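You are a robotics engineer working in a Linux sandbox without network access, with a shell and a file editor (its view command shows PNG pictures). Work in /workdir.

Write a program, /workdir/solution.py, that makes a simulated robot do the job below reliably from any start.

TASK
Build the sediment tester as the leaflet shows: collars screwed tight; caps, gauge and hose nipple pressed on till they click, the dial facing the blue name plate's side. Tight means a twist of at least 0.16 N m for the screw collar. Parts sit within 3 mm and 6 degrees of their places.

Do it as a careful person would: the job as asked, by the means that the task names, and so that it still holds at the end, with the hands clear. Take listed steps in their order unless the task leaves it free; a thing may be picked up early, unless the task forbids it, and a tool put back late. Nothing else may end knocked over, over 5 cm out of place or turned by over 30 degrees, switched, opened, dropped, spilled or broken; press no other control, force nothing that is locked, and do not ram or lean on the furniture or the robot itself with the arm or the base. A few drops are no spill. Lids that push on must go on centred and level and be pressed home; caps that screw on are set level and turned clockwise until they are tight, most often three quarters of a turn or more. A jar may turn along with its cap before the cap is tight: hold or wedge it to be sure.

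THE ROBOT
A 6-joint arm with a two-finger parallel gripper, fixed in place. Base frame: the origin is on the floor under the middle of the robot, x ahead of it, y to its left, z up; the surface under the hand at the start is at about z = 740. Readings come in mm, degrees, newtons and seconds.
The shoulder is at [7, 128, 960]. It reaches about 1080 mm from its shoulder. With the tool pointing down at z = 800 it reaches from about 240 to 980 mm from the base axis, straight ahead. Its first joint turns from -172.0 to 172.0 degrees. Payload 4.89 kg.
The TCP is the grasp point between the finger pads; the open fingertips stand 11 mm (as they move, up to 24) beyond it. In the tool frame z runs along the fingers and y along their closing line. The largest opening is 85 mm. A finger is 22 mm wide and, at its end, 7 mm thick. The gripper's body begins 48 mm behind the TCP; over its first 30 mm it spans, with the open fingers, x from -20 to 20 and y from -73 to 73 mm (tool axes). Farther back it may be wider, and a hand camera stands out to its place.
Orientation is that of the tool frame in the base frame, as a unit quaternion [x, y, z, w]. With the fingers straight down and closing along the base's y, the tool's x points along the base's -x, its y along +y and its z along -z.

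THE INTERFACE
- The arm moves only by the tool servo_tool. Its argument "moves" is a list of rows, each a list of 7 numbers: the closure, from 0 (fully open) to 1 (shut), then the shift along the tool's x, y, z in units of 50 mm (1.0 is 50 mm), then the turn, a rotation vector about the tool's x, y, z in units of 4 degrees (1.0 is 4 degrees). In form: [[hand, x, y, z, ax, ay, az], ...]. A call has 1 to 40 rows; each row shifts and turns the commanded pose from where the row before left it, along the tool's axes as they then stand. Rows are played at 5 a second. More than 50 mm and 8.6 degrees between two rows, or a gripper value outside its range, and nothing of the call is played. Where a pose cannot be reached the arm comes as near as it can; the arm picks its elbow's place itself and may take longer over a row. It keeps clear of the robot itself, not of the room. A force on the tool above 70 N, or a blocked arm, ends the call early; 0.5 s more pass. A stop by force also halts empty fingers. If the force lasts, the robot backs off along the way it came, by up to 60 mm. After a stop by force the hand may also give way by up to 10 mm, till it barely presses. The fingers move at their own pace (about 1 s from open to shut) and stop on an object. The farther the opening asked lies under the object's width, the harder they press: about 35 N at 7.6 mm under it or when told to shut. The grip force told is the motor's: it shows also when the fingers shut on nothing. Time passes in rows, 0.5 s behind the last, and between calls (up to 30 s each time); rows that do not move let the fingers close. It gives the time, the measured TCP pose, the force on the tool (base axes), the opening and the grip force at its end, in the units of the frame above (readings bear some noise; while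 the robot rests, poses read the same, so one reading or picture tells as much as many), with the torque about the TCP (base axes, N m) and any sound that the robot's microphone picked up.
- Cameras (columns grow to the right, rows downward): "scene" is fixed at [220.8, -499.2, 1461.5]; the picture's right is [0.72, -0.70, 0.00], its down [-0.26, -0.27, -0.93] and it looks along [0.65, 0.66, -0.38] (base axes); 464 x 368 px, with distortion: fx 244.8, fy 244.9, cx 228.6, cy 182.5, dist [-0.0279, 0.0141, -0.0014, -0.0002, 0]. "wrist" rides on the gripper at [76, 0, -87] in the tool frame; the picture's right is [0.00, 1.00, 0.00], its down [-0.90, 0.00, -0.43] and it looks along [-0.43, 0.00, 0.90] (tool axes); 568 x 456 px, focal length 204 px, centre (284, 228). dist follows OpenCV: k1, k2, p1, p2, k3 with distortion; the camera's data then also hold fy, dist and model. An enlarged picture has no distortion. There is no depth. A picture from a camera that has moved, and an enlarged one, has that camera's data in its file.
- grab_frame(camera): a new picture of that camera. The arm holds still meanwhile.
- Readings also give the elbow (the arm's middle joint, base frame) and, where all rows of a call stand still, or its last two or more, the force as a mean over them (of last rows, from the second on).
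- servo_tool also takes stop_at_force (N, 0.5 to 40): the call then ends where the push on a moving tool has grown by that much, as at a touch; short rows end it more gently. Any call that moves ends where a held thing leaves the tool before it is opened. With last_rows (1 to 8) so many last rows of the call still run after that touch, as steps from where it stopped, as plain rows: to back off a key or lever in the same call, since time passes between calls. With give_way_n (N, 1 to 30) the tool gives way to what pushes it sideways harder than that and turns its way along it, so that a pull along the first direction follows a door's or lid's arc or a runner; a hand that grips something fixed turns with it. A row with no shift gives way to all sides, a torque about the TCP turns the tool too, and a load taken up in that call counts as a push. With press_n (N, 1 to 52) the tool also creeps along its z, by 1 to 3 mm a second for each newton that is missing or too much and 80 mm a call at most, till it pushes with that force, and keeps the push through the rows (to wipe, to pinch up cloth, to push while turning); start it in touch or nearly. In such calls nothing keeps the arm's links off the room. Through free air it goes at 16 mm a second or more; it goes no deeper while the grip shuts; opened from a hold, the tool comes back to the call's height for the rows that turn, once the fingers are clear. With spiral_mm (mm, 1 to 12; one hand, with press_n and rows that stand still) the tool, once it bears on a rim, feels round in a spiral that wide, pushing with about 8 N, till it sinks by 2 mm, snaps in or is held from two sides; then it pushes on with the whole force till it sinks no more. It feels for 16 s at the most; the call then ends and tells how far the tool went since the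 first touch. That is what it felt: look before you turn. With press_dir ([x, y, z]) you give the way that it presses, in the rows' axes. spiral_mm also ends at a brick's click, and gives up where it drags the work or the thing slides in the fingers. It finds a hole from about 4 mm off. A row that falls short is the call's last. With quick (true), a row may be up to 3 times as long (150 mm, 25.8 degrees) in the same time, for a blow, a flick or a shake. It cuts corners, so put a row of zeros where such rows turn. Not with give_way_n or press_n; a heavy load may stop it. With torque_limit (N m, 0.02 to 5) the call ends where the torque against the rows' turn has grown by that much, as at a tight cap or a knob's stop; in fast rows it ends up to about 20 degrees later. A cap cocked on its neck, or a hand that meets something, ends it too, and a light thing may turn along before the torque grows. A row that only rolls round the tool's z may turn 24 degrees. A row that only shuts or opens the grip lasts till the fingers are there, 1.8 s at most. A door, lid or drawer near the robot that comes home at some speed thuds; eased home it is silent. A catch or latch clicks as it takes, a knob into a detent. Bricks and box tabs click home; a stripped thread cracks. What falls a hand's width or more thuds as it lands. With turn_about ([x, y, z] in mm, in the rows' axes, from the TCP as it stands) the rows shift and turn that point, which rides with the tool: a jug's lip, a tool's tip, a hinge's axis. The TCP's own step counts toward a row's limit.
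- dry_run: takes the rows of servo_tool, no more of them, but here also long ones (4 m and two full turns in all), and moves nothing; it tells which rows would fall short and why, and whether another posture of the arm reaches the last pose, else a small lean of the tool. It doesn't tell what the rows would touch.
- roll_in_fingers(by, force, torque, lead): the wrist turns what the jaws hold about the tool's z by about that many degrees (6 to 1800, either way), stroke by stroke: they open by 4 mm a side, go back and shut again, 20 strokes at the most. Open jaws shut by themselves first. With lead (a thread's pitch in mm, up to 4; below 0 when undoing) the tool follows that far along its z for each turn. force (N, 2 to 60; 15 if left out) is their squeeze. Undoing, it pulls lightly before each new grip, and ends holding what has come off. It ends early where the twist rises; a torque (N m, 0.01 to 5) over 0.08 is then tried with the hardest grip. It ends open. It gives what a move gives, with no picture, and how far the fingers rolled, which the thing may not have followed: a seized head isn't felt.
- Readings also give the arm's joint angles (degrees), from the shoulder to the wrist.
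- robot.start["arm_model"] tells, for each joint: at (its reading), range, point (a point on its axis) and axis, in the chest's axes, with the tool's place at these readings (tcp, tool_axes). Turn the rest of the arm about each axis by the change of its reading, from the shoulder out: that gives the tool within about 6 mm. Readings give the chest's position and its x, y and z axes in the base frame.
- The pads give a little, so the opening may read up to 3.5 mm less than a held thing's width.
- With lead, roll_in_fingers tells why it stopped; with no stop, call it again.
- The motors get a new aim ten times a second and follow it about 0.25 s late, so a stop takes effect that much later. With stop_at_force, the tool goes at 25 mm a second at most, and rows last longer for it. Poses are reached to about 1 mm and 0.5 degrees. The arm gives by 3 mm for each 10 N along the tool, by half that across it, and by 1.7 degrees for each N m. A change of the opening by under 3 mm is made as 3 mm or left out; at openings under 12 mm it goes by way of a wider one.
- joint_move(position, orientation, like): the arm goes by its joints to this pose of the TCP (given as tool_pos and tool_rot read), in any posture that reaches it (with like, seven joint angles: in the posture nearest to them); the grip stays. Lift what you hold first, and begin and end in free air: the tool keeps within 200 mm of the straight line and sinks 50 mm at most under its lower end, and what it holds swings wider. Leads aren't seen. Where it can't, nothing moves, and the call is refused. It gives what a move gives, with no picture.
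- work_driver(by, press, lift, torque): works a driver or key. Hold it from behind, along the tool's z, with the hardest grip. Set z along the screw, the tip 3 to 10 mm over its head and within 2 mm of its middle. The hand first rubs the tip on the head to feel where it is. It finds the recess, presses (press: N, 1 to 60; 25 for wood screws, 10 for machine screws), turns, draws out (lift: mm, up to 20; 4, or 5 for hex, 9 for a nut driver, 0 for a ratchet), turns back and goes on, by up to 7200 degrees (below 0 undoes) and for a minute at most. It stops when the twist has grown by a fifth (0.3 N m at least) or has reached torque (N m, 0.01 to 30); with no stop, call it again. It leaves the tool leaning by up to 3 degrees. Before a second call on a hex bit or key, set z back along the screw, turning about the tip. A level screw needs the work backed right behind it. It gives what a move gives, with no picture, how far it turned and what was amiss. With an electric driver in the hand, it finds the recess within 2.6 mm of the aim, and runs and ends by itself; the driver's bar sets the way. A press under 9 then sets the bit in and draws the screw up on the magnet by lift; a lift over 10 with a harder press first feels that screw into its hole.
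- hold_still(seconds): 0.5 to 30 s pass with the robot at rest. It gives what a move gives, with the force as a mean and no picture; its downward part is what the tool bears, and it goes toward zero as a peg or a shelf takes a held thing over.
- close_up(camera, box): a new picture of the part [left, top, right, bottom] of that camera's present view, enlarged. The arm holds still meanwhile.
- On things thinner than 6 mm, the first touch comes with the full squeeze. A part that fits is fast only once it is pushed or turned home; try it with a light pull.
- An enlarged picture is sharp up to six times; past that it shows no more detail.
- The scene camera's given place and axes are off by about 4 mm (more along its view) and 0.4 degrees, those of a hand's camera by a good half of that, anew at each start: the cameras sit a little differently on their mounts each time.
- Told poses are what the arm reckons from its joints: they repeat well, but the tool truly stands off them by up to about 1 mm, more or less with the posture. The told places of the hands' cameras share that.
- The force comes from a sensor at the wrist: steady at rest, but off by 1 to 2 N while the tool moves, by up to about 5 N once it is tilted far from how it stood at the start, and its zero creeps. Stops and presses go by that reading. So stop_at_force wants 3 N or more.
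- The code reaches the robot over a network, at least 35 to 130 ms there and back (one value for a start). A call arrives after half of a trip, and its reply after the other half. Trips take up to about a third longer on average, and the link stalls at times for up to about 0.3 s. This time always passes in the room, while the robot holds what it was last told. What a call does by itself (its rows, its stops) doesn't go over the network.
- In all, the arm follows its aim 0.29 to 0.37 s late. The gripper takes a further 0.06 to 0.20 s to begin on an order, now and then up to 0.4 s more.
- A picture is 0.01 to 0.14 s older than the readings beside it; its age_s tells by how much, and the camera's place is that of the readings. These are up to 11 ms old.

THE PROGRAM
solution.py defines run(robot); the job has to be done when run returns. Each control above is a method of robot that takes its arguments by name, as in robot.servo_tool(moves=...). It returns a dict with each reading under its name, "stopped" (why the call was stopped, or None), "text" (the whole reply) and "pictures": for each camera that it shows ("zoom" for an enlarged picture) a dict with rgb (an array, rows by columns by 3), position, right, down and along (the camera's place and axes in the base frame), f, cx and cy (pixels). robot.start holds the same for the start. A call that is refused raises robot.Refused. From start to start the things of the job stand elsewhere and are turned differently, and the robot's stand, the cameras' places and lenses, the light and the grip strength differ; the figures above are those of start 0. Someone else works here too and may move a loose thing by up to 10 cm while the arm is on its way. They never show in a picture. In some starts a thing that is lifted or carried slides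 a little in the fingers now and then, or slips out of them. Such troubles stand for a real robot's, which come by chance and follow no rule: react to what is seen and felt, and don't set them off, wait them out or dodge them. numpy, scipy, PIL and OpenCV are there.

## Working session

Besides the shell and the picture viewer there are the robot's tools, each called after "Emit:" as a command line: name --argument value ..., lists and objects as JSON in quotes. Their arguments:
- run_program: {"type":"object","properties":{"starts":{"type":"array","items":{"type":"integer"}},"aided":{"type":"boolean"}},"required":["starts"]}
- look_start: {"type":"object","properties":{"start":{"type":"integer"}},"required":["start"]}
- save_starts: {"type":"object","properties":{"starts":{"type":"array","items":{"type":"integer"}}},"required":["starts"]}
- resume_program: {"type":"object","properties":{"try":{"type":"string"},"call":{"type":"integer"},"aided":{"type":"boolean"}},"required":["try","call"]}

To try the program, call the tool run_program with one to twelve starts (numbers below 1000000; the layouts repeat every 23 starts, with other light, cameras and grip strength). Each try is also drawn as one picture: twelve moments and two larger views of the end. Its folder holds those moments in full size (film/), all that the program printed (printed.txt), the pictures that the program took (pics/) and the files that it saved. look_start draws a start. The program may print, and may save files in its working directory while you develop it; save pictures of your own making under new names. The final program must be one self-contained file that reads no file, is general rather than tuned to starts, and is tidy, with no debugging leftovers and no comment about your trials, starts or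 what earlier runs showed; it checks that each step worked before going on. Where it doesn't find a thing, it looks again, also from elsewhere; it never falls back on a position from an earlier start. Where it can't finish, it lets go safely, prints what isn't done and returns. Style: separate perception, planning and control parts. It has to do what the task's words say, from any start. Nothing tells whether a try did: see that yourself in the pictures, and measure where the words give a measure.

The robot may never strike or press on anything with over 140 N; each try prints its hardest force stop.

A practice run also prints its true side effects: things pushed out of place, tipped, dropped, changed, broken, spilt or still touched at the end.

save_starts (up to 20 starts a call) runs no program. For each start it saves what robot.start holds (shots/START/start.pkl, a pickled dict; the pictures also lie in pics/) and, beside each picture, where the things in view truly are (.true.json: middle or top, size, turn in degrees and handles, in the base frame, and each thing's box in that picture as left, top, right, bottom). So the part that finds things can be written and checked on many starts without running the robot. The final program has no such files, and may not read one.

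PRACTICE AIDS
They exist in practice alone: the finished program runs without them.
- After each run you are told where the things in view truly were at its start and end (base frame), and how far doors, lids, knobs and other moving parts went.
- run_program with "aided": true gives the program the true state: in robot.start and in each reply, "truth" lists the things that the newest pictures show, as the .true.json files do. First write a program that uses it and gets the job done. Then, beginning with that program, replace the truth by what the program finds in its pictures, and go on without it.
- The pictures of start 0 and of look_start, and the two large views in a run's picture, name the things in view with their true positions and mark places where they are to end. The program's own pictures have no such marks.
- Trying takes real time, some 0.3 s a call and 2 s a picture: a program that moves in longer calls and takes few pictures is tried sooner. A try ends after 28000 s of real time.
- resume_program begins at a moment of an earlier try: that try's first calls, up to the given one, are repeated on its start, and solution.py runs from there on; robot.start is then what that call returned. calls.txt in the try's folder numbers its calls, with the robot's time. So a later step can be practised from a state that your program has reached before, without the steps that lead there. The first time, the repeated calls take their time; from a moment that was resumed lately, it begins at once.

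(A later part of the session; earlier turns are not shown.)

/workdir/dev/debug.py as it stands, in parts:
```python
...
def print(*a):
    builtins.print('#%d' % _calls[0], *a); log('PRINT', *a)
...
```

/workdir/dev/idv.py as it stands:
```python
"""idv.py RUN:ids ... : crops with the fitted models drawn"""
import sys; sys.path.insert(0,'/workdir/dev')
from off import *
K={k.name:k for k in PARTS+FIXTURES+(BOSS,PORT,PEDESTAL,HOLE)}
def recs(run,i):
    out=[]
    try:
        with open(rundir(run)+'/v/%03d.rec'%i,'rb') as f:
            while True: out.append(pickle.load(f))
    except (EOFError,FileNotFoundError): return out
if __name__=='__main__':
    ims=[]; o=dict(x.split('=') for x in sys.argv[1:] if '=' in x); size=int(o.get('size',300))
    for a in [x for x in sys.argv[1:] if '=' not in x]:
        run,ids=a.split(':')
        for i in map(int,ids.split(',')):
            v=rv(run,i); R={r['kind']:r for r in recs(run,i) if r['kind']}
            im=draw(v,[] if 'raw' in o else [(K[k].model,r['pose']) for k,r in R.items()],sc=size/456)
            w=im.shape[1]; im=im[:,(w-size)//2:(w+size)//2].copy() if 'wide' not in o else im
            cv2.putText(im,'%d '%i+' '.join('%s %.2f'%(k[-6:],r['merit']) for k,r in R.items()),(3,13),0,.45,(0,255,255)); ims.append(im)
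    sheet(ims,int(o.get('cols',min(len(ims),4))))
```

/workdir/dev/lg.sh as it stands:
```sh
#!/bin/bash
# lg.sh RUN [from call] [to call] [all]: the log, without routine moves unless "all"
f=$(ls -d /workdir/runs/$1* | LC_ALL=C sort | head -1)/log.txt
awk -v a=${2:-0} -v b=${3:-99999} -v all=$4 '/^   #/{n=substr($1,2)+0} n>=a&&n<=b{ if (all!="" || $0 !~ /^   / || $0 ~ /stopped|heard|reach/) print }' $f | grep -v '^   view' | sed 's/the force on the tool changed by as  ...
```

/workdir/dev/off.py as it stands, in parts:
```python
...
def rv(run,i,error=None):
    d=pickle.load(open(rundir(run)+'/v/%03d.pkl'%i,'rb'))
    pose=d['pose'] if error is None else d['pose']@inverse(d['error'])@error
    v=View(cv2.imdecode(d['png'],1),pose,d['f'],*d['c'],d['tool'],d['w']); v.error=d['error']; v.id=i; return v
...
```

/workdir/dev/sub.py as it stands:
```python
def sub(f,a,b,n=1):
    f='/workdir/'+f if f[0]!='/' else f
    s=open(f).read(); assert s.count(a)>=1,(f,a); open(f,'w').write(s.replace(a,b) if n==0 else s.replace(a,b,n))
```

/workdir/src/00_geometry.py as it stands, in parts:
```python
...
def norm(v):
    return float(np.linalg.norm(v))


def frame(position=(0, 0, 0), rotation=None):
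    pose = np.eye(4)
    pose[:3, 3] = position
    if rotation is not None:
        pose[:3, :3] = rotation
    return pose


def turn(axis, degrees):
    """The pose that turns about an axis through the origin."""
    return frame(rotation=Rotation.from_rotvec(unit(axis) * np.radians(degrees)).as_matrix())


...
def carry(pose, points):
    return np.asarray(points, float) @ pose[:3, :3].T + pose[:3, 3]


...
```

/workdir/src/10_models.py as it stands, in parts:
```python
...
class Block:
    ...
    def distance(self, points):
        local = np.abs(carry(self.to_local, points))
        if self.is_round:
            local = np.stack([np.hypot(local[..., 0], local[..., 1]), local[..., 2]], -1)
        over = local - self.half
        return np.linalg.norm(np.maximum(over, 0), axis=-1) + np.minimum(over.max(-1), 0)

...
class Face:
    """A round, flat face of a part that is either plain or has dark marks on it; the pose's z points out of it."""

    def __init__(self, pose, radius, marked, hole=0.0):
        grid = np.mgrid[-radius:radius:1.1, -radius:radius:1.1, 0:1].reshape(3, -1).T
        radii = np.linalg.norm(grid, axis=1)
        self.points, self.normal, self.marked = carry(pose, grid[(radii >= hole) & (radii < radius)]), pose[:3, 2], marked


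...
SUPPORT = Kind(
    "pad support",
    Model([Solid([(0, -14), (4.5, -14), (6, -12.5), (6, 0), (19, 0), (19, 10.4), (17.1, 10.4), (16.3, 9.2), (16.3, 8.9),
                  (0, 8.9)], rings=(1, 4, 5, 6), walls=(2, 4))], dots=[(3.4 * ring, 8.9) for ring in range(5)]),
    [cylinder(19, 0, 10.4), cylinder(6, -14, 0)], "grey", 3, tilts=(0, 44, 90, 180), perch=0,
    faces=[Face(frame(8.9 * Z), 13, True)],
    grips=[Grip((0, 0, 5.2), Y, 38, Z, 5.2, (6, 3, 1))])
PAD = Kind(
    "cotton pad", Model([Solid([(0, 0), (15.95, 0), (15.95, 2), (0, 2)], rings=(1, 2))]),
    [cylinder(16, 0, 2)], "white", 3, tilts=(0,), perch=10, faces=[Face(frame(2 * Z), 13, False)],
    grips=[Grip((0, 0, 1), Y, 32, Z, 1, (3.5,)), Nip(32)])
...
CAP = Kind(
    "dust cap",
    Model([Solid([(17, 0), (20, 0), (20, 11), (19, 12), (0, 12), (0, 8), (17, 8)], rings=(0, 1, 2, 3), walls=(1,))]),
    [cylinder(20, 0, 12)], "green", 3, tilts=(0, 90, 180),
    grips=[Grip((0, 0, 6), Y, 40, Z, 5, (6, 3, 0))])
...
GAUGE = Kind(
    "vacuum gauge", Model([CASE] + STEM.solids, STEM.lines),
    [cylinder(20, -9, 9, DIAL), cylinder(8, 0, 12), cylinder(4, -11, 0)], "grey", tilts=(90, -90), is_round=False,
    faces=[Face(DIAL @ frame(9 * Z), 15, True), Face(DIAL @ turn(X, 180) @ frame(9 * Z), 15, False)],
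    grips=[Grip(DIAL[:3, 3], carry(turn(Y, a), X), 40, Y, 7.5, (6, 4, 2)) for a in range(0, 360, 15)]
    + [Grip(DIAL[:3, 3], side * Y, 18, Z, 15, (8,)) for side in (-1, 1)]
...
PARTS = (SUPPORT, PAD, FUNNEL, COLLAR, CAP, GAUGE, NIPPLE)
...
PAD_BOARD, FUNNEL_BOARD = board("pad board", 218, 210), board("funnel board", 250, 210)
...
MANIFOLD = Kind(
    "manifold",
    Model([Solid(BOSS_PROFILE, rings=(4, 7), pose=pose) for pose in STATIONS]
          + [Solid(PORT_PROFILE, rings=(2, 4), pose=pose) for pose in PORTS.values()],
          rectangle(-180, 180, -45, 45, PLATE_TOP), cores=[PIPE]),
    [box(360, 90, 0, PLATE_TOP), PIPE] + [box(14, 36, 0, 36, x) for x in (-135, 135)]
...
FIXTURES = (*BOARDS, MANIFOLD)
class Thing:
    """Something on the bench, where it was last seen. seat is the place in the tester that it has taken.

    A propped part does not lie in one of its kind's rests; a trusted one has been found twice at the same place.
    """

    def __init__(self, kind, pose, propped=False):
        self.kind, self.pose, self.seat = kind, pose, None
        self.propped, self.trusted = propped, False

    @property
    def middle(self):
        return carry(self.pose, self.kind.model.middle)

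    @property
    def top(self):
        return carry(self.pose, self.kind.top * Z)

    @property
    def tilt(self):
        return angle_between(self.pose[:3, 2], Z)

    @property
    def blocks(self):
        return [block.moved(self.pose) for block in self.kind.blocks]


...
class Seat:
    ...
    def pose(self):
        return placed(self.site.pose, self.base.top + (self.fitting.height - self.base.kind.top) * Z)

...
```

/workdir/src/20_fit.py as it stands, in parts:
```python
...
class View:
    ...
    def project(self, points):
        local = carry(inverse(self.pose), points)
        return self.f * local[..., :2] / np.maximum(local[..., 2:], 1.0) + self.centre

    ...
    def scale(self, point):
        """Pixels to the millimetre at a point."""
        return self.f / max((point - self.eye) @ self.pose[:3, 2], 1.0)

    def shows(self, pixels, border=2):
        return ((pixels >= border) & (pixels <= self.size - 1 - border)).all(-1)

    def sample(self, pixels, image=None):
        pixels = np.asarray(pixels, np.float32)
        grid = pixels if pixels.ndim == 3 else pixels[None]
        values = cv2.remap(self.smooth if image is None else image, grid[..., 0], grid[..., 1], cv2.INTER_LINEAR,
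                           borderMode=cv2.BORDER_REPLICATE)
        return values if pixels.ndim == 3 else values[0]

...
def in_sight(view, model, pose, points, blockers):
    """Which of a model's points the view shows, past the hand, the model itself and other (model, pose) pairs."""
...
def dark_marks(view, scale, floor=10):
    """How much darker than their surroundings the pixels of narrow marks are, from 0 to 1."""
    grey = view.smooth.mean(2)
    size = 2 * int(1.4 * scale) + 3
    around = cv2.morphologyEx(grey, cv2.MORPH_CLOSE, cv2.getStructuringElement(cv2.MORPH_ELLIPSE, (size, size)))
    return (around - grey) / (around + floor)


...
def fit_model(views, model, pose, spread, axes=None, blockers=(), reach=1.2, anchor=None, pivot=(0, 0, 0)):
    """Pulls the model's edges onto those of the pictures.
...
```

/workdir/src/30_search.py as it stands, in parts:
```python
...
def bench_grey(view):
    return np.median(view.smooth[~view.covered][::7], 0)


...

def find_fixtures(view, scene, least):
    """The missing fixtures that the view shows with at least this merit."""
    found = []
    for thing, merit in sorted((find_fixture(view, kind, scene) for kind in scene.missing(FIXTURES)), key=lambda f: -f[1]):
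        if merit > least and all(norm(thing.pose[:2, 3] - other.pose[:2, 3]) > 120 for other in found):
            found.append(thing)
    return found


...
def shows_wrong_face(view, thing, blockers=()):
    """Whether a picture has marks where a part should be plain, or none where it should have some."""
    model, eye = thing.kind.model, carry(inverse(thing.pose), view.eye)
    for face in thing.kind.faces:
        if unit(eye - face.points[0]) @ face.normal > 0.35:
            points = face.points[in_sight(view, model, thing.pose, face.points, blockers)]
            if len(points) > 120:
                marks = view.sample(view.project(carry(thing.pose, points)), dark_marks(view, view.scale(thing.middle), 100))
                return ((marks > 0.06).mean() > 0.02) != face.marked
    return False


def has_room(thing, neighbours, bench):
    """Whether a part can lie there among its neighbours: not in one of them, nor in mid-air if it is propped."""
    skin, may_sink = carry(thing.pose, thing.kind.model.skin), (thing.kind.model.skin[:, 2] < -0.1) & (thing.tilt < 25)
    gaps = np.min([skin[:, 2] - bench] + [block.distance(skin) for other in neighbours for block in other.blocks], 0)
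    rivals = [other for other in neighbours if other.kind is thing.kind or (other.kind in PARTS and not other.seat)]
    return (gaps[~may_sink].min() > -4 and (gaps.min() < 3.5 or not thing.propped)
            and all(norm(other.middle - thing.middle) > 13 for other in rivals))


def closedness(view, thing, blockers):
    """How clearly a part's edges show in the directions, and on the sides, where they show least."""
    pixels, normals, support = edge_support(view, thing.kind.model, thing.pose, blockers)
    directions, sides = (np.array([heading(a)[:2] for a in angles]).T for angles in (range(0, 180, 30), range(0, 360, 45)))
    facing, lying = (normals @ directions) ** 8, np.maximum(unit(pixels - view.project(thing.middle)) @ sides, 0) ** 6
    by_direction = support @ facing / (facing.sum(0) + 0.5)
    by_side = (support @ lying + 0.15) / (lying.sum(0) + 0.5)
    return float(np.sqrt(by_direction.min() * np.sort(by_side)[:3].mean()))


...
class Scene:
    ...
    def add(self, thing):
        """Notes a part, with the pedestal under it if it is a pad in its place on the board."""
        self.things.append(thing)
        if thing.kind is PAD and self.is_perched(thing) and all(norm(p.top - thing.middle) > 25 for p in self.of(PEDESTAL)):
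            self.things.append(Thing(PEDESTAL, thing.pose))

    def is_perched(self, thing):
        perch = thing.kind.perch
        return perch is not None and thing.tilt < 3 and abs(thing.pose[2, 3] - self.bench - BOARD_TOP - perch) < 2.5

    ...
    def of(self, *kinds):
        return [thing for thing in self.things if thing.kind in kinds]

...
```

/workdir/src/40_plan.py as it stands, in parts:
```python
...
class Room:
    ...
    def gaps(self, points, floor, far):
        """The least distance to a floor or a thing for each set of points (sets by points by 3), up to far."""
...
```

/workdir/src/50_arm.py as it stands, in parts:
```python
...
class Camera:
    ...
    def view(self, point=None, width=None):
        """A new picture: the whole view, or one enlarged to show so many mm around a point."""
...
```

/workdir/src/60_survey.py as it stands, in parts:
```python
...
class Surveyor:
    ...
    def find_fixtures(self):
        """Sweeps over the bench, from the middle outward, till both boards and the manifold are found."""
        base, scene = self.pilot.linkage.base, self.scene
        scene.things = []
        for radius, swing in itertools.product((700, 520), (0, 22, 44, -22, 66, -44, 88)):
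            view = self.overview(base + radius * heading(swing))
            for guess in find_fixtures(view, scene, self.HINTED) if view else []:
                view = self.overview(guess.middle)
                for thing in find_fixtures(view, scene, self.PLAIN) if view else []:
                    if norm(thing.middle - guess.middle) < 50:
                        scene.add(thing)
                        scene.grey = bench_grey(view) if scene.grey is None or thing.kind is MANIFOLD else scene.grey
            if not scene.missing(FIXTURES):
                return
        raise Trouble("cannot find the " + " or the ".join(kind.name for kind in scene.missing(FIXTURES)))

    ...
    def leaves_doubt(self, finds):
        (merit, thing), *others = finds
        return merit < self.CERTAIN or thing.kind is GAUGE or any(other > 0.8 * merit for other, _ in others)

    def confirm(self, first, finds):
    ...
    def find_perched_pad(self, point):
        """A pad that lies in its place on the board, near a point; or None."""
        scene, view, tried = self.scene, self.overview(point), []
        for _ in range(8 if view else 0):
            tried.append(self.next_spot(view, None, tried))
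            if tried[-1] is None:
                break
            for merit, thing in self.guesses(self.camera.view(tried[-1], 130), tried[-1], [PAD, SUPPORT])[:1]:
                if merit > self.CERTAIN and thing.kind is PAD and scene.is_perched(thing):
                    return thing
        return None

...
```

```bash
cd /workdir && python3 dev/idv.py 034_start6:62,66,70 045_start3:205 raw=1 size=260 cols=4; cat dev/reid.py; cat dev/recross.py
```

```text
"""reid.py KIND RUNGLOB.. | RUN:ids : runs identify again on recorded views"""
import sys,time,os; sys.path.insert(0,'/workdir/dev')
from idv import *
def scene_of(r):
    sc=Scene(); sc.bench,sc.grey=r['bench'],r['grey']; sc.things=[Thing(K[n],p) for n,p,_ in r['things']]
    for t,(_,_,s) in zip(sc.things,r['things']): t.seat=s or None
    class S: pass
    def ready(*kinds):
        out=[]
        for n,p in r['ready']:
            if K[n] in kinds: s=S(); s.pose=p; s.tries=1; out.append(s)
        return out
    sc.ready_seats=ready
    if not sc.of(FUNNEL_BOARD): sc.holders=lambda k:[]
    return sc
def brief(kind,pose): 
    t=Thing(kind,pose); return '%s %s t%.0f d%.0f'%(kind.name[-5:],t.middle.round(1),t.tilt,bearing(pose[:3,2] if t.tilt>5 else pose[:3,0]))
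def again(run,i,only=None):
    for r in recs(run,i):
        if r['f']!='identify' or (only and (not r['kind'] or only not in r['kind'] or r['merit']<.2)): continue
        v=rv(run,i); F=identify(v,r['ray'],[K[k] for k in r['kinds']],scene_of(r),r['propped'])
        same=F and r['kind']==F[0][1].kind.name and np.abs(F[0][1].pose-r['pose']).max()<.6 and norm(rotation_between(F[0][1].pose,r['pose']))<3 and abs(F[0][0]-r['merit'])<.04
        print(run,i,'P'*r['propped'],'same %.2f'%F[0][0] if same else ('was %.2f %s'%(r['merit'],r['kind'] and brief(K[r['kind']],r['pose']))+' now '+' | '.join('%.2f %s'%(m,brief(t.kind,t.pose)) for m,t in F[:2])),flush=True)
if __name__=='__main__':
    if ':' in sys.argv[1]:
        for a in sys.argv[1:]:
            run,ids=a.split(':')
            for i in map(int,ids.split(',')): again(run,i)
    else:
        for g in sys.argv[2:]:
            for d in sorted(glob.glob('/workdir/runs/'+g)):
                for f in sorted(glob.glob(d+'/v/*.rec')): again(os.path.basename(d),int(f[-7:-4]),sys.argv[1])
"""recross.py RUNGLOB.. : runs the cross checks of runs again"""
import sys,re; sys.path.insert(0,'/workdir/dev')
from reid import *
for g in sys.argv[1:]:
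    for d in sorted(glob.glob('/workdir/runs/'+g)):
        run=os.path.basename(d)
        for l in open(d+'/log.txt'):
            m=re.match(r'CROSS v(\d+) v(\d+) (\d+) ?([\d.]*)',l)
            if not m or int(m[1])>int(m[2]): continue
            a,b=int(m[1]),int(m[2]); R=[r for r in recs(run,a) if r['f']=='identify']; va,vb=rv(run,a),rv(run,b); sc=scene_of(R[0])
            F=sorted([f for r in R for f in identify(va,r['ray'],[K[k] for k in r['kinds']],sc,r['propped'])],key=lambda f:-f[0])
            F=[f for f in F if f[0]>max(.25,.6*F[0][0])]
            C=sorted(cross_check([t for _,t in F],va,vb,sc),key=lambda f:-f[0])
            print(run[4:],a,'was',m[4],'now',' | '.join('%.2f %s%s'%(m,'P '*t.propped,brief(t.kind,t.pose)) for m,t in C[:2]),flush=True)
```

View /tmp/m.png

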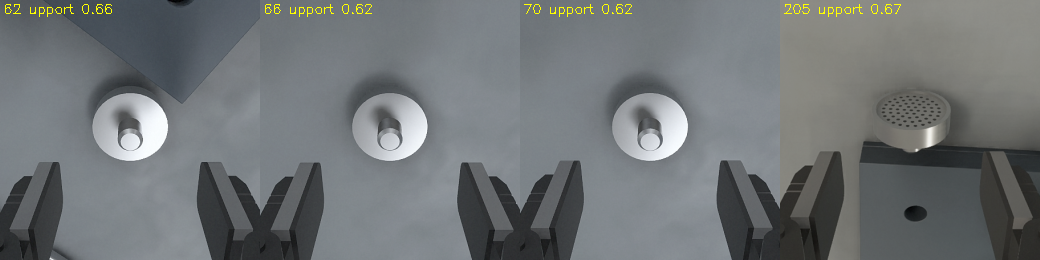

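```bash
cd /workdir && cat > /tmp/f.py <<'E'
import sys,os; sys.path.insert(0,'/workdir/dev')
from idv import *
def frac(v,pose,face):
    pts=face.points[in_sight(v,SUPPORT.model,pose,face.points,())]
    marks=v.sample(v.project(carry(pose,pts)),dark_marks(v,v.scale(pose[:3,3]),100))
    return len(pts),round(float((marks>.06).mean()),3)
F=[Face(turn(X,180),r,False,hole=h) for r,h in ((17,8),(16,10),(15,9))]
for d in sorted(glob.glob('/workdir/runs/0[34]*')):
    run=os.path.basename(d); n=0
    for f in sorted(glob.glob(d+'/v/*.rec')):
        i=int(f[-7:-4])
        try: R=recs(run,i)
        except Exception: continue
        for r in R[-1:]:
            if r.get('kind')=='pad support' and r['pose'][2,2]<-.5 and r['merit']>.35 and n<5:
                try: v=rv(run,i)
                except Exception: continue
                n+=1
                print(run,i,r['f'],'%.2f'%r['merit'],carry(r['pose'],SUPPORT.model.middle).round(),[frac(v,r['pose'],f) for f in F])
E
OMP_NUM_THREADS=1 python3 /tmp/f.py | head -50
```

```text
034_start6 50 identify 0.57 [616. 516. 752.] [(534, 0.015), (384, 0.016), (340, 0.012)]
034_start6 51 identify 0.63 [615. 516. 752.] [(534, 0.007), (385, 0.008), (345, 0.014)]
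034_start6 62 sight 0.66 [615. 516. 752.] [(527, 0.011), (380, 0.016), (339, 0.021)]
034_start6 63 hand 0.75 [643. 158. 777.] [(485, 0.014), (342, 0.02), (305, 0.007)]
034_start6 64 sight 0.62 [642. 159. 752.] [(527, 0.013), (380, 0.018), (339, 0.021)]
046_start14 69 cross 0.52 [456. 693. 753.] [(523, 0.01), (374, 0.008), (333, 0.012)]
046_start14 70 cross 0.52 [456. 693. 753.] [(573, 0.002), (404, 0.0), (374, 0.0)]
046_start14 75 sight 0.48 [457. 693. 753.] [(473, 0.004), (338, 0.0), (308, 0.0)]
046_start14 76 cross 0.52 [456. 693. 754.] [(524, 0.013), (376, 0.019), (335, 0.018)]
046_start14 77 cross 0.52 [456. 693. 754.] [(574, 0.0), (404, 0.0), (374, 0.0)]
049_start138 27 cross 0.52 [489. 505. 773.] [(511, 0.305), (363, 0.295), (321, 0.352)]
049_start138 30 cross 0.52 [489. 505. 773.] [(535, 0.31), (387, 0.274), (346, 0.298)]
049_start138 58 cross 0.54 [490. 505. 772.] [(574, 0.226), (404, 0.257), (374, 0.329)]
049_start138 59 cross 0.54 [490. 505. 772.] [(478, 0.368), (338, 0.325), (308, 0.292)]
049_start138 62 cross 0.55 [489. 505. 772.] [(574, 0.239), (404, 0.26), (374, 0.342)]
```

```bash
cd /workdir && cat > /tmp/ed.py <<'E'
import sys; sys.path.insert(0,'/workdir/dev')
from sub import sub
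sub('src/10_models.py','''    """A round, flat face of a part that is either plain or has dark marks on it; the pose's z points out of it."""

    def __init__(self, pose, radius, marked, hole=0.0):''','''    """A round, flat face of a part, with the pose's z pointing out of it. A marked one has over a limit of dark marks."""

    def __init__(self, pose, radius, marked, hole=0.0, limit=0.02):''')
sub('src/10_models.py','''        self.points, self.normal, self.marked = carry(pose, grid[(radii >= hole) & (radii < radius)]), pose[:3, 2], marked
''','''        self.points, self.normal = carry(pose, grid[(radii >= hole) & (radii < radius)]), pose[:3, 2]
        self.marked, self.limit = marked, limit
''')
sub('src/10_models.py','faces=[Face(frame(8.9 * Z), 13, True)],','faces=[Face(frame(8.9 * Z), 13, True), Face(turn(X, 180), 17, False, hole=8, limit=0.1)],')
sub('src/30_search.py','((marks > 0.06).mean() > 0.02) != face.marked','((marks > 0.06).mean() > face.limit) != face.marked')
sub('src/30_search.py','''    return (gaps[~may_sink].min() > -4 and (gaps.min() < 3.5 or not thing.propped)
            and all(norm(other.middle - thing.middle) > 13 for other in rivals))
''','''    apart = [min(norm(other.middle - thing.middle), norm(other.heart - thing.heart)) for other in rivals]
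    return (gaps[~may_sink].min() > -4 and (gaps.min() < 3.5 or not thing.propped)
            and min(apart, default=np.inf) > (10 if thing.kind is CAP else 13))
''')
sub('src/10_models.py','''    @property
    def top(self):
        return carry(self.pose, self.kind.top * Z)
''','''    @property
    def heart(self):
        """The middle of its main block."""
        return carry(self.pose, self.kind.blocks[0].pose[:3, 3])

    @property
    def top(self):
        return carry(self.pose, self.kind.top * Z)
''')
sub('src/30_search.py','''def find_fixtures(view, scene, least):''','''def depth_error(view, fixture):
    """How much farther along its view the camera sits than told, by the size at which a fixture on the bench shows."""
    pose = fixture.pose
    for _ in range(2):
        pose = fit_model([view], fixture.kind.model, pose, np.array([15, 15, 15, 0.4, 0.4, 3]), reach=8).pose
    return frame((fixture.pose[2, 3] - pose[2, 3]) / view.pose[2, 2] * Z)


def find_fixtures(view, scene, least):''')
sub('src/60_survey.py','''                    if norm(thing.middle - guess.middle) < 50:
                        scene.add(thing)
                        scene.grey = bench_grey(view) if scene.grey is None or thing.kind is MANIFOLD else scene.grey
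''','''                    if norm(thing.middle - guess.middle) < 50:
                        if not scene.things or thing.kind is FUNNEL_BOARD:
                            self.camera.error = self.camera.error @ depth_error(view, thing)
                        scene.grey = bench_grey(view) if not scene.things or thing.kind is MANIFOLD else scene.grey
                        scene.add(thing)
''')
sub('src/60_survey.py','if merit > self.CERTAIN and thing.kind is PAD and scene.is_perched(thing):','if merit > self.LIKELY and thing.kind is PAD and scene.is_perched(thing):')
E
python3 /tmp/ed.py; python3 dev/reid.py 049_start138:20,27,30,56,58; python3 dev/reid.py 034_start6:50,51 046_start14:69,70,76
```

```text
049_start138 20  same 0.95
049_start138 27  was 0.47 pport [489.3 505.4 772.3] t180 d98 now 0.37 pport [491.7 496.4 771.6] t0 d0
049_start138 30  was 0.55 pport [489.2 505.  772.5] t180 d11 now 0.23 pport [483.8 504.3 771.7] t0 d-0
049_start138 56  same 0.97
049_start138 56 P was 0.66 pport [489.3 505.1 773.5] t175 d-106 now 
049_start138 58  was 0.72 pport [489.7 505.  772.1] t180 d51 now 0.23 pport [489.9 505.7 771.6] t0 d-0
049_start138 58 P was 0.74 pport [489.6 505.3 773.7] t175 d-82 now Traceback (most recent call last):
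  File "/workdir/dev/reid.py", line 28, in <module>
    for i in map(int,ids.split(',')): again(run,i)
                                      ~~~~~^^^^^^^
  File "/workdir/dev/reid.py", line 21, in again
    v=rv(run,i); F=identify(v,r['ray'],[K[k] for k in r['kinds']],scene_of(r),r['propped'])
                                                                  ~~~~~~~~^^^
  File "/workdir/dev/reid.py", line 5, in scene_of
    sc=Scene(); sc.bench,sc.grey=r['bench'],r['grey']; sc.things=[Thing(K[n],p) for n,p,_ in r['things']]
                                 ~^^^^^^^^^
KeyError: 'bench'
```

```bash
cd /workdir && cat > /tmp/ed.py <<'E'
import sys; sys.path.insert(0,'/workdir/dev')
from sub import sub
s=open('/workdir/src/30_search.py').read()
a=s.index('def has_room'); b=s.index('def closedness')
s=s[:a]+'''def has_room(thing, neighbours, bench):
    """Whether a part can lie there among its neighbours: not in one of them, nor in mid-air if it is propped.

    A stem that points down may be in a fixture's hole.
    """
    skin, stem = carry(thing.pose, thing.kind.model.skin), (thing.kind.model.skin[:, 2] < -0.1) & (thing.tilt < 25)
    gaps = [skin[:, 2] - bench] + [np.maximum(block.distance(skin), np.where(stem & (other.kind in FIXTURES), 0, -np.inf))
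                                   for other in neighbours for block in other.blocks]
    rivals = [other for other in neighbours if other.kind is thing.kind or (other.kind in PARTS and not other.seat)]
    apart = [min(norm(other.middle - thing.middle), norm(other.heart - thing.heart)) for other in rivals]
    return (-4 < np.min(gaps) < (3.5 if thing.propped else np.inf)
            and min(apart, default=np.inf) > (10 if thing.kind is CAP else 13))


'''+s[b:]
open('/workdir/src/30_search.py','w').write(s)
sub('src/60_survey.py','''        return merit < self.CERTAIN or thing.kind is GAUGE or any(other > 0.8 * merit for other, _ in others)
''','''        crowded = any(norm(other.middle - thing.middle) < 35 for other in self.scene.of(*PARTS))
        return merit < self.CERTAIN or thing.kind is GAUGE or crowded or any(other > 0.8 * merit for other, _ in others)
''')
E
python3 /tmp/ed.py; python3 dev/reid.py 049_start138:20,27,30,56,58; python3 dev/reid.py 046_start14:69,70,76; OMP_NUM_THREADS=1 python3 dev/reid.py support '049_start13[0-4]' '046_start1[3-5]' | grep -v same
```

```text
049_start138 20  same 0.95
049_start138 27  was 0.47 pport [489.3 505.4 772.3] t180 d98 now 
049_start138 30  was 0.55 pport [489.2 505.  772.5] t180 d11 now 
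049_start138 56  same 0.97
049_start138 56 P was 0.66 pport [489.3 505.1 773.5] t175 d-106 now 
049_start138 58  was 0.72 pport [489.7 505.  772.1] t180 d51 now 
049_start138 58 P was 0.74 pport [489.6 505.3 773.7] t175 d-82 now 
046_start14 69  same 0.66
046_start14 69 P same 0.67
046_start14 70  same 0.43
046_start14 70 P same 0.47
046_start14 76  same 0.69
046_start14 76 P same 0.70
```

```bash
cd /workdir && W=170 dev/lg.sh 049_start133 250 275 | grep -v "^FIX\|^SEARCH"; echo; W=170 dev/lg.sh 049_start137 540 590 | grep -v "^FIX\|^SEARCH"; echo;  W=170 dev/lg.sh 049_start131 200 220 | grep -v "^FIX\|^SEARCH"; echo;  W=170 dev/lg.sh 049_start130 476 490 | grep -v "^FIX\|^SEARCH"
```

```text
 #253 t463 [755.1 259.9 891.5] F [-0.2 -0.1 0.9] Tw 0.03 w 31.9 38.2 stopped in row 9: FORCE
LOWER True [0.48 0.06 0.87] F [-0.2 -0.1 0.9]
STAND v88 filter funnel [753.78 259.58 826.52] d [0.19 -0.3 0.26] axis [-0.2 0.1] yaw 7.9 m 0.68
INSPECT filter funnel off [0.66 -0.24 1.14] tilt 0.2 m 0.62
SEAT 9 screw collar try 1 call 256 17:29:51 cpu 64
PLAN 2.0s screw collar [815.3 48.9 774.] tilt 0 dir -0 seat [0. -0. 38.] [-0. 0. -1.] | lean 0 roll 8 open 70 c 0.7 | lean 0 roll 9 open 70 c 1.5
STAND v89 filter funnel [698.29 330.9 826.25] d [-0.03 -0.19 -0.11] axis [-0.2 0.1] yaw 7.9 m 0.69
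SIGHT v90 screw collar [814.8 49. 774.4] tilt 0 dir -15 d [-0.42 0.11 0.37] rot 0.2 m 0.66
 #262 t480 [814.2 48.9 803.4] F [-0.6 0.1 1.] Tw 0.03 w 69.9 0.1 stopped in row 5: FORCE
PRINT screw collar: a move ended early (stopped in row 5: FORCE
SEAT 9 screw collar try 2 call 264 17:30:10 cpu 66
PLAN 2.0s screw collar [814.8 49. 774.4] tilt 0 dir -15 seat [0. -0. 38.] [-0. 0. -1.] | lean 0 roll -22 open 70 c 0.7 | lean 0 roll 9 open 70 c 1.5
STAND v91 filter funnel [698.33 330.84 826.37] d [0.04 -0.06 0.12] axis [-0.2 0.1] yaw 7.9 m 0.70
LOSE screw collar [814.8 49. 774.4] tilt 0 dir -165
SIGHT v92 screw collar [814.8 49. 774.4] tilt 0 dir -165 d [0. 0. 0.] rot 0.0 m 0.00
PRINT screw collar: it is no longer where it was
SEAT 9 screw collar try 3 call 269 17:30:21 cpu 69
IDENT v93 [815. 49.] 1s
IDENT v93 P [815. 49.] 2s
IDENT v95 [815. -5.] 0.46 screw collar [797.1 -7.3 773.9] tilt 0 dir -0 1s
IDENT v95 P [815. -5.] 0.53 P screw collar [796.9 -7.9 775.7] tilt 2 dir -0 | 0.51 P screw collar [797.2 -5.3 776.3] tilt 11 dir -95 2s
CROSS v95 v96 3 0.57 screw collar [797.1 -7.3 774.] tilt 0 dir -0 | 0.51 P screw collar [797.1 -7.2 774.] tilt 1 dir -0
PLAN 1.8s screw collar [797.1 -7.3 774.] tilt 0 dir -0 seat [0. -0. 38.] [-0. 0. -1.] | lean 0 roll 4 open 70 c 0.7 | lean 0 roll 9 open 70 c 1.5

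 #541 t1088 [751.3 189.5 928.8] F [-0.9 0.4 3.1] Tw 0.01 w 0.0 33.7 heard: snap stopped in row 19: FORCE
 #543 t1092 [751. 189.5 928.9] F [0.1 0.1 0.3] Tw 0.00 w 0.0 34.0 stopped in row 9: FORCE
STAND v119 dust cap [751.69 189.63 893.05] d [0.68 0.01 0.14] axis [-0.2 0.] yaw 8.4 m 0.82
INSPECT dust cap off [0.68 0.01 0.14] tilt 0.2 m 0.78
SEAT 15 vacuum gauge try 1 call 545 17:53:15 cpu 105
PLAN 2.9s vacuum gauge [723.4 -26.5 749.4] tilt 90 dir 118 hole [9. 16. 44.] [-0.4 -0.5 -0.7] | lean 59 roll -165 open 45 c 8.2 | lean 41 roll -7 open 54 c 4.7
STAND v120 hole [875.22 -79.01 760.02] d [-0.34 0.59 0.07] axis [-0.1 0.] yaw -44.9 m 0.77
SIGHT v121 vacuum gauge [723.9 -26. 749.1] tilt 90 dir 118 d [0.63 0.62 -0.27] rot 1.2 m 0.35
 #551 t1112 [705.6 -7.6 765.] F [-1.5 0.1 0.5] Tw -0.00 w 45.2 0.2 the forearm leant on something, up to 39 N hardest press of base, trunk or arm so far: 37 N stopped in 
PRINT vacuum gauge: a move ended early (stopped in row 5: FORCE
SEAT 15 vacuum gauge try 2 call 553 17:53:46 cpu 109
PLAN 2.4s vacuum gauge [723.9 -26. 749.1] tilt 90 dir 118 hole [9. 16. 44.] [-0.4 -0.5 -0.7] | lean 59 roll -166 open 45 c 10.8 | lean 41 roll -2 open 54 c 4.7
STAND v122 hole [812.86 -16.02 760.08] d [1.06 0.06 0.14] axis [-0.1 0.1] yaw -44.9 m 0.79
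SIGHT v123 vacuum gauge [723.8 -26.1 748.9] tilt 89 dir 118 d [-0.19 -0.14 -0.27] rot 0.4 m 0.38
HAND v124 vacuum gauge [6.4 16.01 45.4] d [-0.14 -0.62 0.14] rot [-0. 1.8 1.8] m 0.77
STAND v124 hole [812.94 -15.96 760.1] d [0.08 0.06 0.03] axis [-0.1 0.1] yaw -44.9 m 0.77
 #577 t1167 [797.7 -4. 804.1] F [-0.3 -0.2 0.7] Tw -0.03 w 39.6 44.5 hardest press of base, trunk or arm so far: 37 N stopped in row 15: FORCE
LOWER True [0.06 -0.02 -0.5] F [-0.3 -0.2 0.7]
SEAT 15 vacuum gauge try 3 call 579 17:55:11 cpu 112
PLAN 0.1s vacuum gauge [813. -15.9 779.8] tilt 0 dir 75 seat [4. -0. 47.] [-0.1 0. -1.] | lean 7 roll -89 open 32 c 1.4 | lean 7 roll 79 open 32 c 1.4
STAND v125 port [598.38 384.21 797.94] d [-0.3 0.03 0.16] axis [-0. 0.1] yaw -52.0 m 0.68
LOSE vacuum gauge [813. -15.9 779.8] tilt 0 dir 75
SIGHT v126 vacuum gauge [813. -15.9 779.8] tilt 0 dir 75 d [0. 0. 0.] rot 0.0 m 0.29
PRINT vacuum gauge: it is no longer where it was
SEAT 15 vacuum gauge try 4 call 584 17:55:31 cpu 113
IDENT v127 [813. -16.] 0.34 vacuum gauge [812.7 -16.1 780.2] tilt 0 dir 77 1s
IDENT v127 P [813. -16.] 0.33 P vacuum gauge [811.9 -22. 782.7] tilt 30 dir 76 | 0.30 P vacuum gauge [811.9 -17. 794.7] tilt 15 dir 71 3s
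CROSS v127 v128 4 0.40 vacuum gauge [812.8 -16.1 779.7] tilt 0 dir 76 | 0.37 P vacuum gauge [812.9 -15.9 779.2] tilt 1 dir 76
IDENT v128 [828. -5.] 0.53 vacuum gauge [812.6 -16.3 779.9] tilt 0 dir 76 1s
IDENT v128 P [828. -5.] 0.23 P vacuum gauge [829. -12.5 781.8] tilt 66 dir -173 | 0.16 P vacuum gauge [804.6 -21.3 791.2] tilt 4 dir 74 3s
CROSS v128 v127 1 0.40 vacuum gauge [812.8 -16.1 779.6] tilt 0 dir 76
PLAN 0.3s vacuum gauge [812.8 -16.1 779.7] tilt 0 dir 76 seat [0. -0. 48.] [-0. 0. -1.] | lean 0 roll 92 open 32 c 0.8 | lean 0 roll -104 open 32 c 0.9
STAND v129 port [598.15 384.37 798.05] d [-0.22 0.16 0.12] axis [-0. 0.] yaw -52.0 m 0.68

 #211 t336 [667.4 290.8 886.8] F [0.1 0.3 0.6] Tw -0.01 w 31.5 37.6 stopped in row 14: FORCE
LOWER True [-0.11 -0.35 -4.63] F [0.1 0.3 0.6]
STAND v80 filter funnel [668.58 290.58 822.72] d [0.39 0.01 0.35] axis [0.6 0.2] yaw 22.8 m 0.46
LOSE filter funnel [669. 290.7 860.2] tilt 1 dir 23
INSPECT filter funnel off [0.28 -0.34 -4.28] tilt 0.6 m 0.36
PRINT filter funnel: it does not sit in its place
SEAT 6 filter funnel try 2 call 215 17:27:00 cpu 63
IDENT v81 [669. 291.] 0.70 filter funnel [667.5 290.3 864.6] tilt 1 dir -97 0s
IDENT v81 P [669. 291.] 0.67 P filter funnel [667. 290.2 864.6] tilt 0 dir 0 | 0.55 P filter funnel [670. 288.1 865.3] tilt 6 dir 142 3s
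CROSS v81 v82 3 0.61 filter funnel [667.5 290. 864.9] tilt 0 dir -97 | 0.53 P filter funnel [667.5 290. 864.9] tilt 0 dir 0
SEAT 7 filter funnel try 1 call 219 17:27:15 cpu 67
PLAN 0.1s filter funnel [950.3 121.2 798.7] tilt 0 dir 0 seat [-7. -0. 64.] [0.1 0. -1.] | lean 8 roll 133 open 47 c 1.1 | lean 7 roll -2 open 47 c 0.7
STAND v83 pad support [679.12 380.23 821.08] d [-0.1 -0.09 -0.33] axis [-1. 0.3] yaw -157.2 m 0.72

STAND v115 dust cap [747.61 323.37 893.18] d [0.07 -0.03 -0.15] axis [-0.3 -0.1] yaw -173.1 m 0.82
INSPECT dust cap off [0.07 -0.03 -0.15] tilt 0.3 m 0.76
SEAT 15 vacuum gauge try 1 call 477 17:47:27 cpu 99
PLAN 1.3s vacuum gauge [864.3 -142.5 749.5] tilt 92 dir -78 hole [22. -8. 35.] [-0.8 0.3 -0.5] | lean 31 roll 61 open 45 c 4.6 | lean 61 roll -18 open 54 c 8.8
STAND v116 hole [940.43 -135.69 760.23] d [-1.76 0.44 0.] axis [-0.1 -0.1] yaw -42.8 m 0.85
SIGHT v117 vacuum gauge [864.1 -142.2 749.1] tilt 91 dir -79 d [-0.19 0.3 -0.7] rot 0.9 m 0.42
LOSE vacuum gauge [864.1 -142.2 749.1] tilt 91 dir -79
PRINT vacuum gauge: the fingers do not close on it
SEAT 15 vacuum gauge try 2 call 486 17:47:52 cpu 101
IDENT v118 [864. -142.] 1s
IDENT v118 P [864. -142.] 0.11 P vacuum gauge [836.8 -118.1 753.4] tilt 31 dir 32 | 0.11 P vacuum gauge [830.5 -107.5 772.9] tilt 136 dir -64 3s
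IDENT v120 [831. -220.] 0.65 vacuum gauge [836.3 -235.1 749.4] tilt 91 dir -79 1s
IDENT v120 P [831. -220.] 0.65 P vacuum gauge [836.3 -235.1 749.3] tilt 91 dir -79 3s
```

```bash
cd /workdir && grep -H "leant\|touched\|rammed" runs/0[234]*/log.txt | cut -c1-210 | head -20; grep -n "#55[0-3] " runs/049_start137/log.txt | cut -c1-260; cat src/40_plan.py | sed -n 1,175p
```

```text
runs/039_start0/log.txt:   #198 t330 [646.2 146.2 775.7] F [-1.5  1.3 -1.3] Tw -0.09 w 36.9 0.0 the forearm leant on something, up to 79 N hardest press of base, trunk or arm so far: 78 N stops so far: 1 stoppe
runs/039_start0/log.txt:   #206 t342 [647.2 146.2 776.3] F [-1.8  1.6 -1.1] Tw -0.09 w 36.9 0.1 the forearm leant on something, up to 77 N hardest press of base, trunk or arm so far: 78 N stops so far: 2 stoppe
runs/039_start0/log.txt:   #214 t354 [646.4 146.2 775.9] F [-1.9  1.7 -0.6] Tw -0.08 w 35.7 0.1 the forearm leant on something, up to 82 N hardest press of base, trunk or arm so far: 82 N stops so far: 3 stoppe
runs/049_start137/log.txt:   #551 t1112 [705.6  -7.6 765. ] F [-1.5  0.1  0.5] Tw -0.00 w 45.2 0.2 the forearm leant on something, up to 39 N hardest press of base, trunk or arm so far: 37 N stopped in row 5: t
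runs/049_start137/log.txt:   #559 t1137 [706.2  -6.9 765.7] F [-3.8  1.   0.5] Tw 0.06 w 45.2 0.1 the forearm leant on something, up to 19 N hardest press of base, trunk or arm so far: 37 N
runs/049_start137/log.txt:   #560 t1139 [706.5  -7.3 766.1] F [-1.3  0.6  0.2] Tw 0.01 w 39.6 43.9 the forearm leant on something, up to 22 N hardest press of base, trunk or arm so far: 37 N
runs/049_start137/log.txt:   #561 t1141 [706.3  -7.6 789.3] F [-1.2 -0.1 -0.6] Tw -0.02 w 39.6 43.7 the forearm leant on something, up to 20 N hardest press of base, trunk or arm so far: 37 N
762:   #550 t1111 [700.8  -4.9 767.3] F [-1.6 -0.1  0.7] Tw -0.00 w 45.2 0.0
763:   #551 t1112 [705.6  -7.6 765. ] F [-1.5  0.1  0.5] Tw -0.00 w 45.2 0.2 the forearm leant on something, up to 39 N hardest press of base, trunk or arm so far: 37 N stopped in row 5: the force on the tool changed by as much as was asked; the commanded pose
765:   #552 t1114 [705.7  -7.5 765.2] F [-1.  -0.   0.4] Tw -0.02 w 45.2 0.0 hardest press of base, trunk or arm so far: 37 N
766:   #553 t1117 [670.   15.2 791.7] F [-1.2 -0.1  0.3] Tw -0.02 w 45.2 0.1 hardest press of base, trunk or arm so far: 37 N


# =============================================================================
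# Planning
# =============================================================================

class Linkage:
    """The arm's shape: a swivel, two long links in one plane and a wrist that is set off from that plane."""

    ROLL_LIMIT, LEAN_LIMIT = 168.0, 62.0

    def __init__(self, start):
        model = start["arm_model"]
        base, shoulder, _, elbow, knuckle, bend, flange = np.array(model["point"], float)
        side, bend_axis = np.array(model["axis"], float)[[1, 5]]
        wrist = bend + bend_axis * ((flange - bend) @ bend_axis)
        self.base = base + start["chest position"]
        self.reach = norm(np.cross(elbow - shoulder, side)) + norm(np.cross(knuckle - elbow, side)) - 9
        self.offset, self.link, self.hand = (bend - base) @ side, norm(wrist - bend), norm(model["tcp"] - wrist)

    def posture(self, tools):
        """For tool poses: the last joint's roll, the span of the long links, and the middles of the wrist's housings."""
        x, z = tools[..., :3, 0], tools[..., :3, 2]
        wrist = tools[..., :3, 3] - self.hand * z
        dx, dy, _ = np.moveaxis(wrist - self.base, -1, 0)
        swivel = np.arctan2(dy, dx) - np.arcsin(self.offset / np.maximum(np.hypot(dx, dy), self.offset))
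        side = np.stack([-np.sin(swivel), np.cos(swivel), 0 * swivel], -1)
        back = unit(np.cross(side, z))
        knuckle = wrist + self.link * back
        forearm_end = knuckle - self.offset * side
        roll = np.degrees(np.arctan2((np.cross(back, x) * z).sum(-1), (back * x).sum(-1)))
        return roll, np.linalg.norm(forearm_end - self.base, axis=-1), np.stack([knuckle, forearm_end], -2)

    def roll(self, tool):
        return float(self.posture(tool)[0])

    def rolled(self, tool, roll):
        """The tool, turned about its z till the last joint has this angle."""
        return tool @ turn(Z, roll - self.roll(tool))

    def within_reach(self, tool):
        """The tool, drawn in toward the base as far as the arm needs."""
        for _ in range(4):
            excess = self.posture(tool)[1] - self.reach
            if excess > 0:
                tool = shifted(tool, 1.1 * excess * unit(flat(self.base - tool[:3, 3])))
        return tool

    def strain(self, tools):
        """How awkward tool poses are for the arm; infinite where it cannot take them."""
        roll, span, _ = self.posture(tools)
        lean = np.degrees(np.arccos(np.clip(-tools[..., 2, 2], -1, 1)))
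        cost = (lean / 28) ** 2 + 0.5 * (roll / self.ROLL_LIMIT) ** 2 + (np.maximum(span - self.reach + 40, 0) / 28) ** 2
        able = (span < self.reach) & (span > 0.3 * self.reach) & (np.abs(roll) < self.ROLL_LIMIT) & (lean < self.LEAN_LIMIT)
        return np.where(able, cost, np.inf)


class Room:
    """What the hand has to keep clear of: the bench, the things on it, and whatever stands beyond them.

    Beyond the ground between the robot and what has been seen, the hand keeps inside a bowl that widens upward.
    """

    CELL, CELLS, FAR = 6.0, 440, 30.0
    BOWL_SLOPE, BOWL_DEPTH, HOUSING = 0.55, 290.0, 62.0

    def __init__(self, linkage, scene, without=None):
        self.linkage, self.bench = linkage, scene.bench
        self.blocks = [block for thing in scene.things if thing is not without for block in thing.blocks]
        ground = np.zeros((self.CELLS, self.CELLS), np.uint8)
        patches = [(carry(thing.pose, thing.kind.model.skin), 15 if thing.kind in FIXTURES or thing.seat else 45)
                   for thing in scene.things]
        for points, margin in patches + [(point, 55) for point in scene.bare]:
            hull = cv2.convexHull(self.cells(np.vstack([points, linkage.base])))
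            cv2.fillConvexPoly(ground, hull, 1)
            cv2.polylines(ground, [hull], True, 1, int(2 * margin / self.CELL))
        ground = cv2.morphologyEx(ground, cv2.MORPH_CLOSE, cv2.getStructuringElement(cv2.MORPH_ELLIPSE, (21, 21)))
        beyond = np.minimum(cv2.distanceTransform(1 - ground, cv2.DIST_L2, 5), self.CELLS) * self.CELL
        self.bowl = np.minimum(beyond / self.BOWL_SLOPE, self.BOWL_DEPTH) + scene.bench

    def cells(self, points):
        return np.clip(np.round(points[..., :2] / self.CELL) + self.CELLS // 2, 0, self.CELLS - 1).astype(np.int32)

    def gaps(self, points, floor, far):
        """The least distance to a floor or a thing for each set of points (sets by points by 3), up to far."""
        gaps = np.minimum((points[..., 2] - floor).min(1), far)
        low, high = points.min((0, 1)), points.max((0, 1))
        for block in self.blocks:
            middle, size = block.pose[:3, 3], block.extent + far
            if (middle + size > low).all() and (middle - size < high).all():
                near = np.nonzero((np.abs(points - middle) < size).all(-1))
                np.minimum.at(gaps, near[0], block.distance(points[near]))
        return gaps

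    def clearance(self, tools, opening, load=None, spacing=4.0):
        """The least distance to anything for each tool pose; load are the tool-frame points of what is held."""
        tools = np.asarray(tools)
        skin = hand_skin(int(round(opening)), spacing)
        skin = skin if load is None else np.vstack([skin, load])
        points = skin @ tools[:, :3, :3].transpose(0, 2, 1) + tools[:, None, :3, 3]
        cells = self.cells(points)
        housings = self.gaps(self.linkage.posture(tools)[2], self.bench, self.FAR + self.HOUSING) - self.HOUSING
        return np.minimum(self.gaps(points, self.bowl[cells[..., 1], cells[..., 0]], self.FAR), housings)

    def route(self, start, goal, opening, load=None):
        """Poses that lead from start to goal, over whatever lies between."""
        linkage = self.linkage
        rolls = linkage.roll(start), linkage.roll(goal)
        count = int(max(norm(goal[:3, 3] - start[:3, 3]) / 40, abs(rolls[1] - rolls[0]) / 7.5,
                        norm(rotation_between(start, goal)) / 7.5)) + 1
        polar = np.array([(bearing(p), norm(p[:2]), p[2]) for p in (start[:3, 3] - linkage.base, goal[:3, 3] - linkage.base)])
        line = []
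        for share in np.linspace(0, 1, count + 1):
            angle, radius, height = (1 - share, share) @ polar
            tool = with_axis(linkage.base + radius * heading(angle) + height * Z, (1 - share) * start[:3, 2] + share * goal[:3, 2])
            line.append(linkage.rolled(tool, np.interp(share, (0, 1), rolls)))
        ends = self.clearance([start, goal], opening, load, 8.0)
        best, best_slack = None, -np.inf
        for height in np.arange(min(start[2, 3], goal[2, 3]), self.bench + self.BOWL_DEPTH + 80, 20):
            raised = [linkage.within_reach(shifted(pose, max(height - pose[2, 3], 0) * Z)) for pose in line]
            path = [start] + raised + [goal]
            checks = np.array([a + share * (b - a) for a, b in zip(path, path[1:])
                               for share in np.linspace(0, 1, int(norm(b[:3, 3] - a[:3, 3]) / 20) + 2)[1:]])
            wanted = np.full(len(checks), 22.0)
            for end, gap in zip((start, goal), ends):
                turned = np.linalg.norm(checks[:, :3, :3] - end[:3, :3], axis=(1, 2))
                away = np.linalg.norm(checks[:, :2, 3] - end[:2, 3], axis=1) + 50 * turned
                wanted = np.minimum(wanted, min(gap, 10) - 1 + 0.6 * away)
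            slack = (self.clearance(checks, opening, load, 8.0) - wanted).min()
            if slack > best_slack:
                best, best_slack = path, slack
            if slack >= 0:
                break
        return [b for a, b in zip(best, best[1:]) if np.abs(b - a).max() > 1e-3] or [goal]

    def hidden(self, eyes, point):
        """For each eye, the share of a small level patch round the point that things hide from it."""
        patch = point + 14 * np.array([heading(a) for a in range(0, 360, 60)])
        lines = patch[:, None] + np.arange(20, 150, 8)[:, None] * unit(eyes[:, None] - patch)[:, :, None]
        return (self.gaps(np.concatenate(lines), self.bench, 1.0) < 0).reshape(len(eyes), -1).mean(1)

    def viewpoint(self, tools, costs, point, near, besides=None):
        """Of the tool poses, the free one that sees a point best and is handiest coming from the pose near; or None.

        besides is an eye that has seen the point already, and is kept away from.
        """
        eyes, linkage = tools[:, :3, 3] + tools[:, :3, :3] @ EYE, self.linkage
        costs = costs + linkage.strain(tools) + np.abs(linkage.posture(tools)[0] - linkage.roll(near)) / 60
        costs += 12 * self.hidden(eyes, point)
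        if besides is not None:
            costs += [max(35 - angle_between(eye - point, besides - point), 0) / 3 for eye in eyes]
        for index in np.argsort(costs):
            if np.isfinite(costs[index]) and self.clearance(tools[[index]], 85, spacing=8.0)[0] > 15:
                return tools[index]
        return None


class Holds:
    """The ways to hold a kind of part: its poses in the tool frame, with the grips and costs of these holds."""

    def __init__(self, kind):
        self.kind = kind
        self.grips, tools, costs = zip(*((grip, *tool) for grip in kind.grips for tool in grip.tools()))
        self.inverses, self.poses, self.costs = np.array(tools), np.linalg.inv(tools), np.array(costs)
        if kind is GAUGE:
            # Only its stem shows how a gauge lies in the fingers, so holds that hide it from the camera cost more.
            eyes = self.inverses[:, :3, 3] + self.inverses[:, :3, :3] @ EYE
            self.costs += 2 * CASE.contains(np.linspace(-3 * Z, eyes, 50)).any(0)

    def fits_hand(self, index):
        """Whether the part stays off all but the finger pads."""
        skin = carry(self.inverses[index], hand_skin(int(round(self.grips[index].width)) + 3, 4.0))
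        return all(block.distance(skin).min() > 0.3 for block in self.kind.blocks)
```

```bash
cd /workdir && ls runs/049_start137/ runs/049_start137/film; sed -n 549,554p runs/049_start137/calls.txt | cut -c1-300; cat src/15_hand.py
```

```text
runs/049_start137/:
calls.txt
end.pkl
film
film.png
log.txt
pics
printed.txt
s00.pkl
s01.pkl
s02.pkl
s03.pkl
s04.pkl
s05.pkl
s06.pkl
s07.pkl
s08.pkl
s09.pkl
s10.pkl
s11.pkl
s12.pkl
s13.pkl
s14.pkl
s15.pkl
s1502.pkl
s1503.pkl
s1504.pkl
s16.pkl
s1602.pkl
solution.py
v

runs/049_start137/film:
00_0s.png
01_52s.png
02_91s.png
03_148s.png
04_207s.png
05_341s.png
06_475s.png
07_692s.png
08_811s.png
09_1001s.png
10_1176s.png
11_1427s.png
549 1107.5 s close_up
550 1110.6 s servo_tool
551 1112.4 s servo_tool
552 1114.1 s hold_still
553 1117.1 s servo_tool
554 1125.8 s servo_tool


def fingertip(opening):
    """How far the fingertips stand beyond the TCP."""
    return float(np.interp(opening, (0, 18.3, 32.4, 42.3, 56.4, 64.5, 85.2), (23.8, 23.9, 23.0, 21.8, 19.4, 17.5, 10.5)))


def hand_boxes(opening):
    """The gripper as boxes (low corner, high corner) in the tool frame."""
    tip, half = fingertip(opening), opening / 2
    finger = [((-11, half, tip - 38), (11, half + 7.5, tip)),
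              ((-12, half + 6, tip - 22), (12, half + 12, tip - 9)),
              ((-14, half + 6, tip - 50), (14, half + 19, tip - 22)),
              ((-20, half + 2, tip - 58), (20, half + 22, tip - 39)),
              ((-20, min(half, 0.5 * half + 6), -55), (20, 0.45 * half + 54, tip - 54))]
    boxes = [((-20, -0.3 * half - 60, -85), (20, 0.3 * half + 60, -PALM))]
    for (x0, y0, z0), (x1, y1, z1) in finger:
        boxes += [((x0, y0, z0), (x1, y1, z1)), ((x0, -y1, z0), (x1, -y0, z1))]
    return np.array(boxes, float)


PALM, EYE = 47.6, np.array([76.0, 0.0, -87.0])
WRIST_BOXES = np.array([((-42, -42, -290), (42, 42, -75)), ((-54, -25, -112), (-30, 25, -73)),
                        ((40, -14, -118), (92, 14, -70))], float)


@functools.lru_cache(maxsize=None)
def hand_skin(opening, spacing):
    """Points on the hand with its camera, closest together at the fingertips."""
    points = []
    for low, high in np.concatenate([hand_boxes(opening), WRIST_BOXES]):
        counts = np.ceil((high - low) / (spacing * (1 if high[2] > 0 else 2 if high[2] > -60 else 4))).astype(int)
        grid = np.indices(counts + 1).reshape(3, -1).T
        points.append(low + (high - low) * grid[((grid == 0) | (grid == counts)).any(1)] / counts)
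    return np.vstack(points)
```

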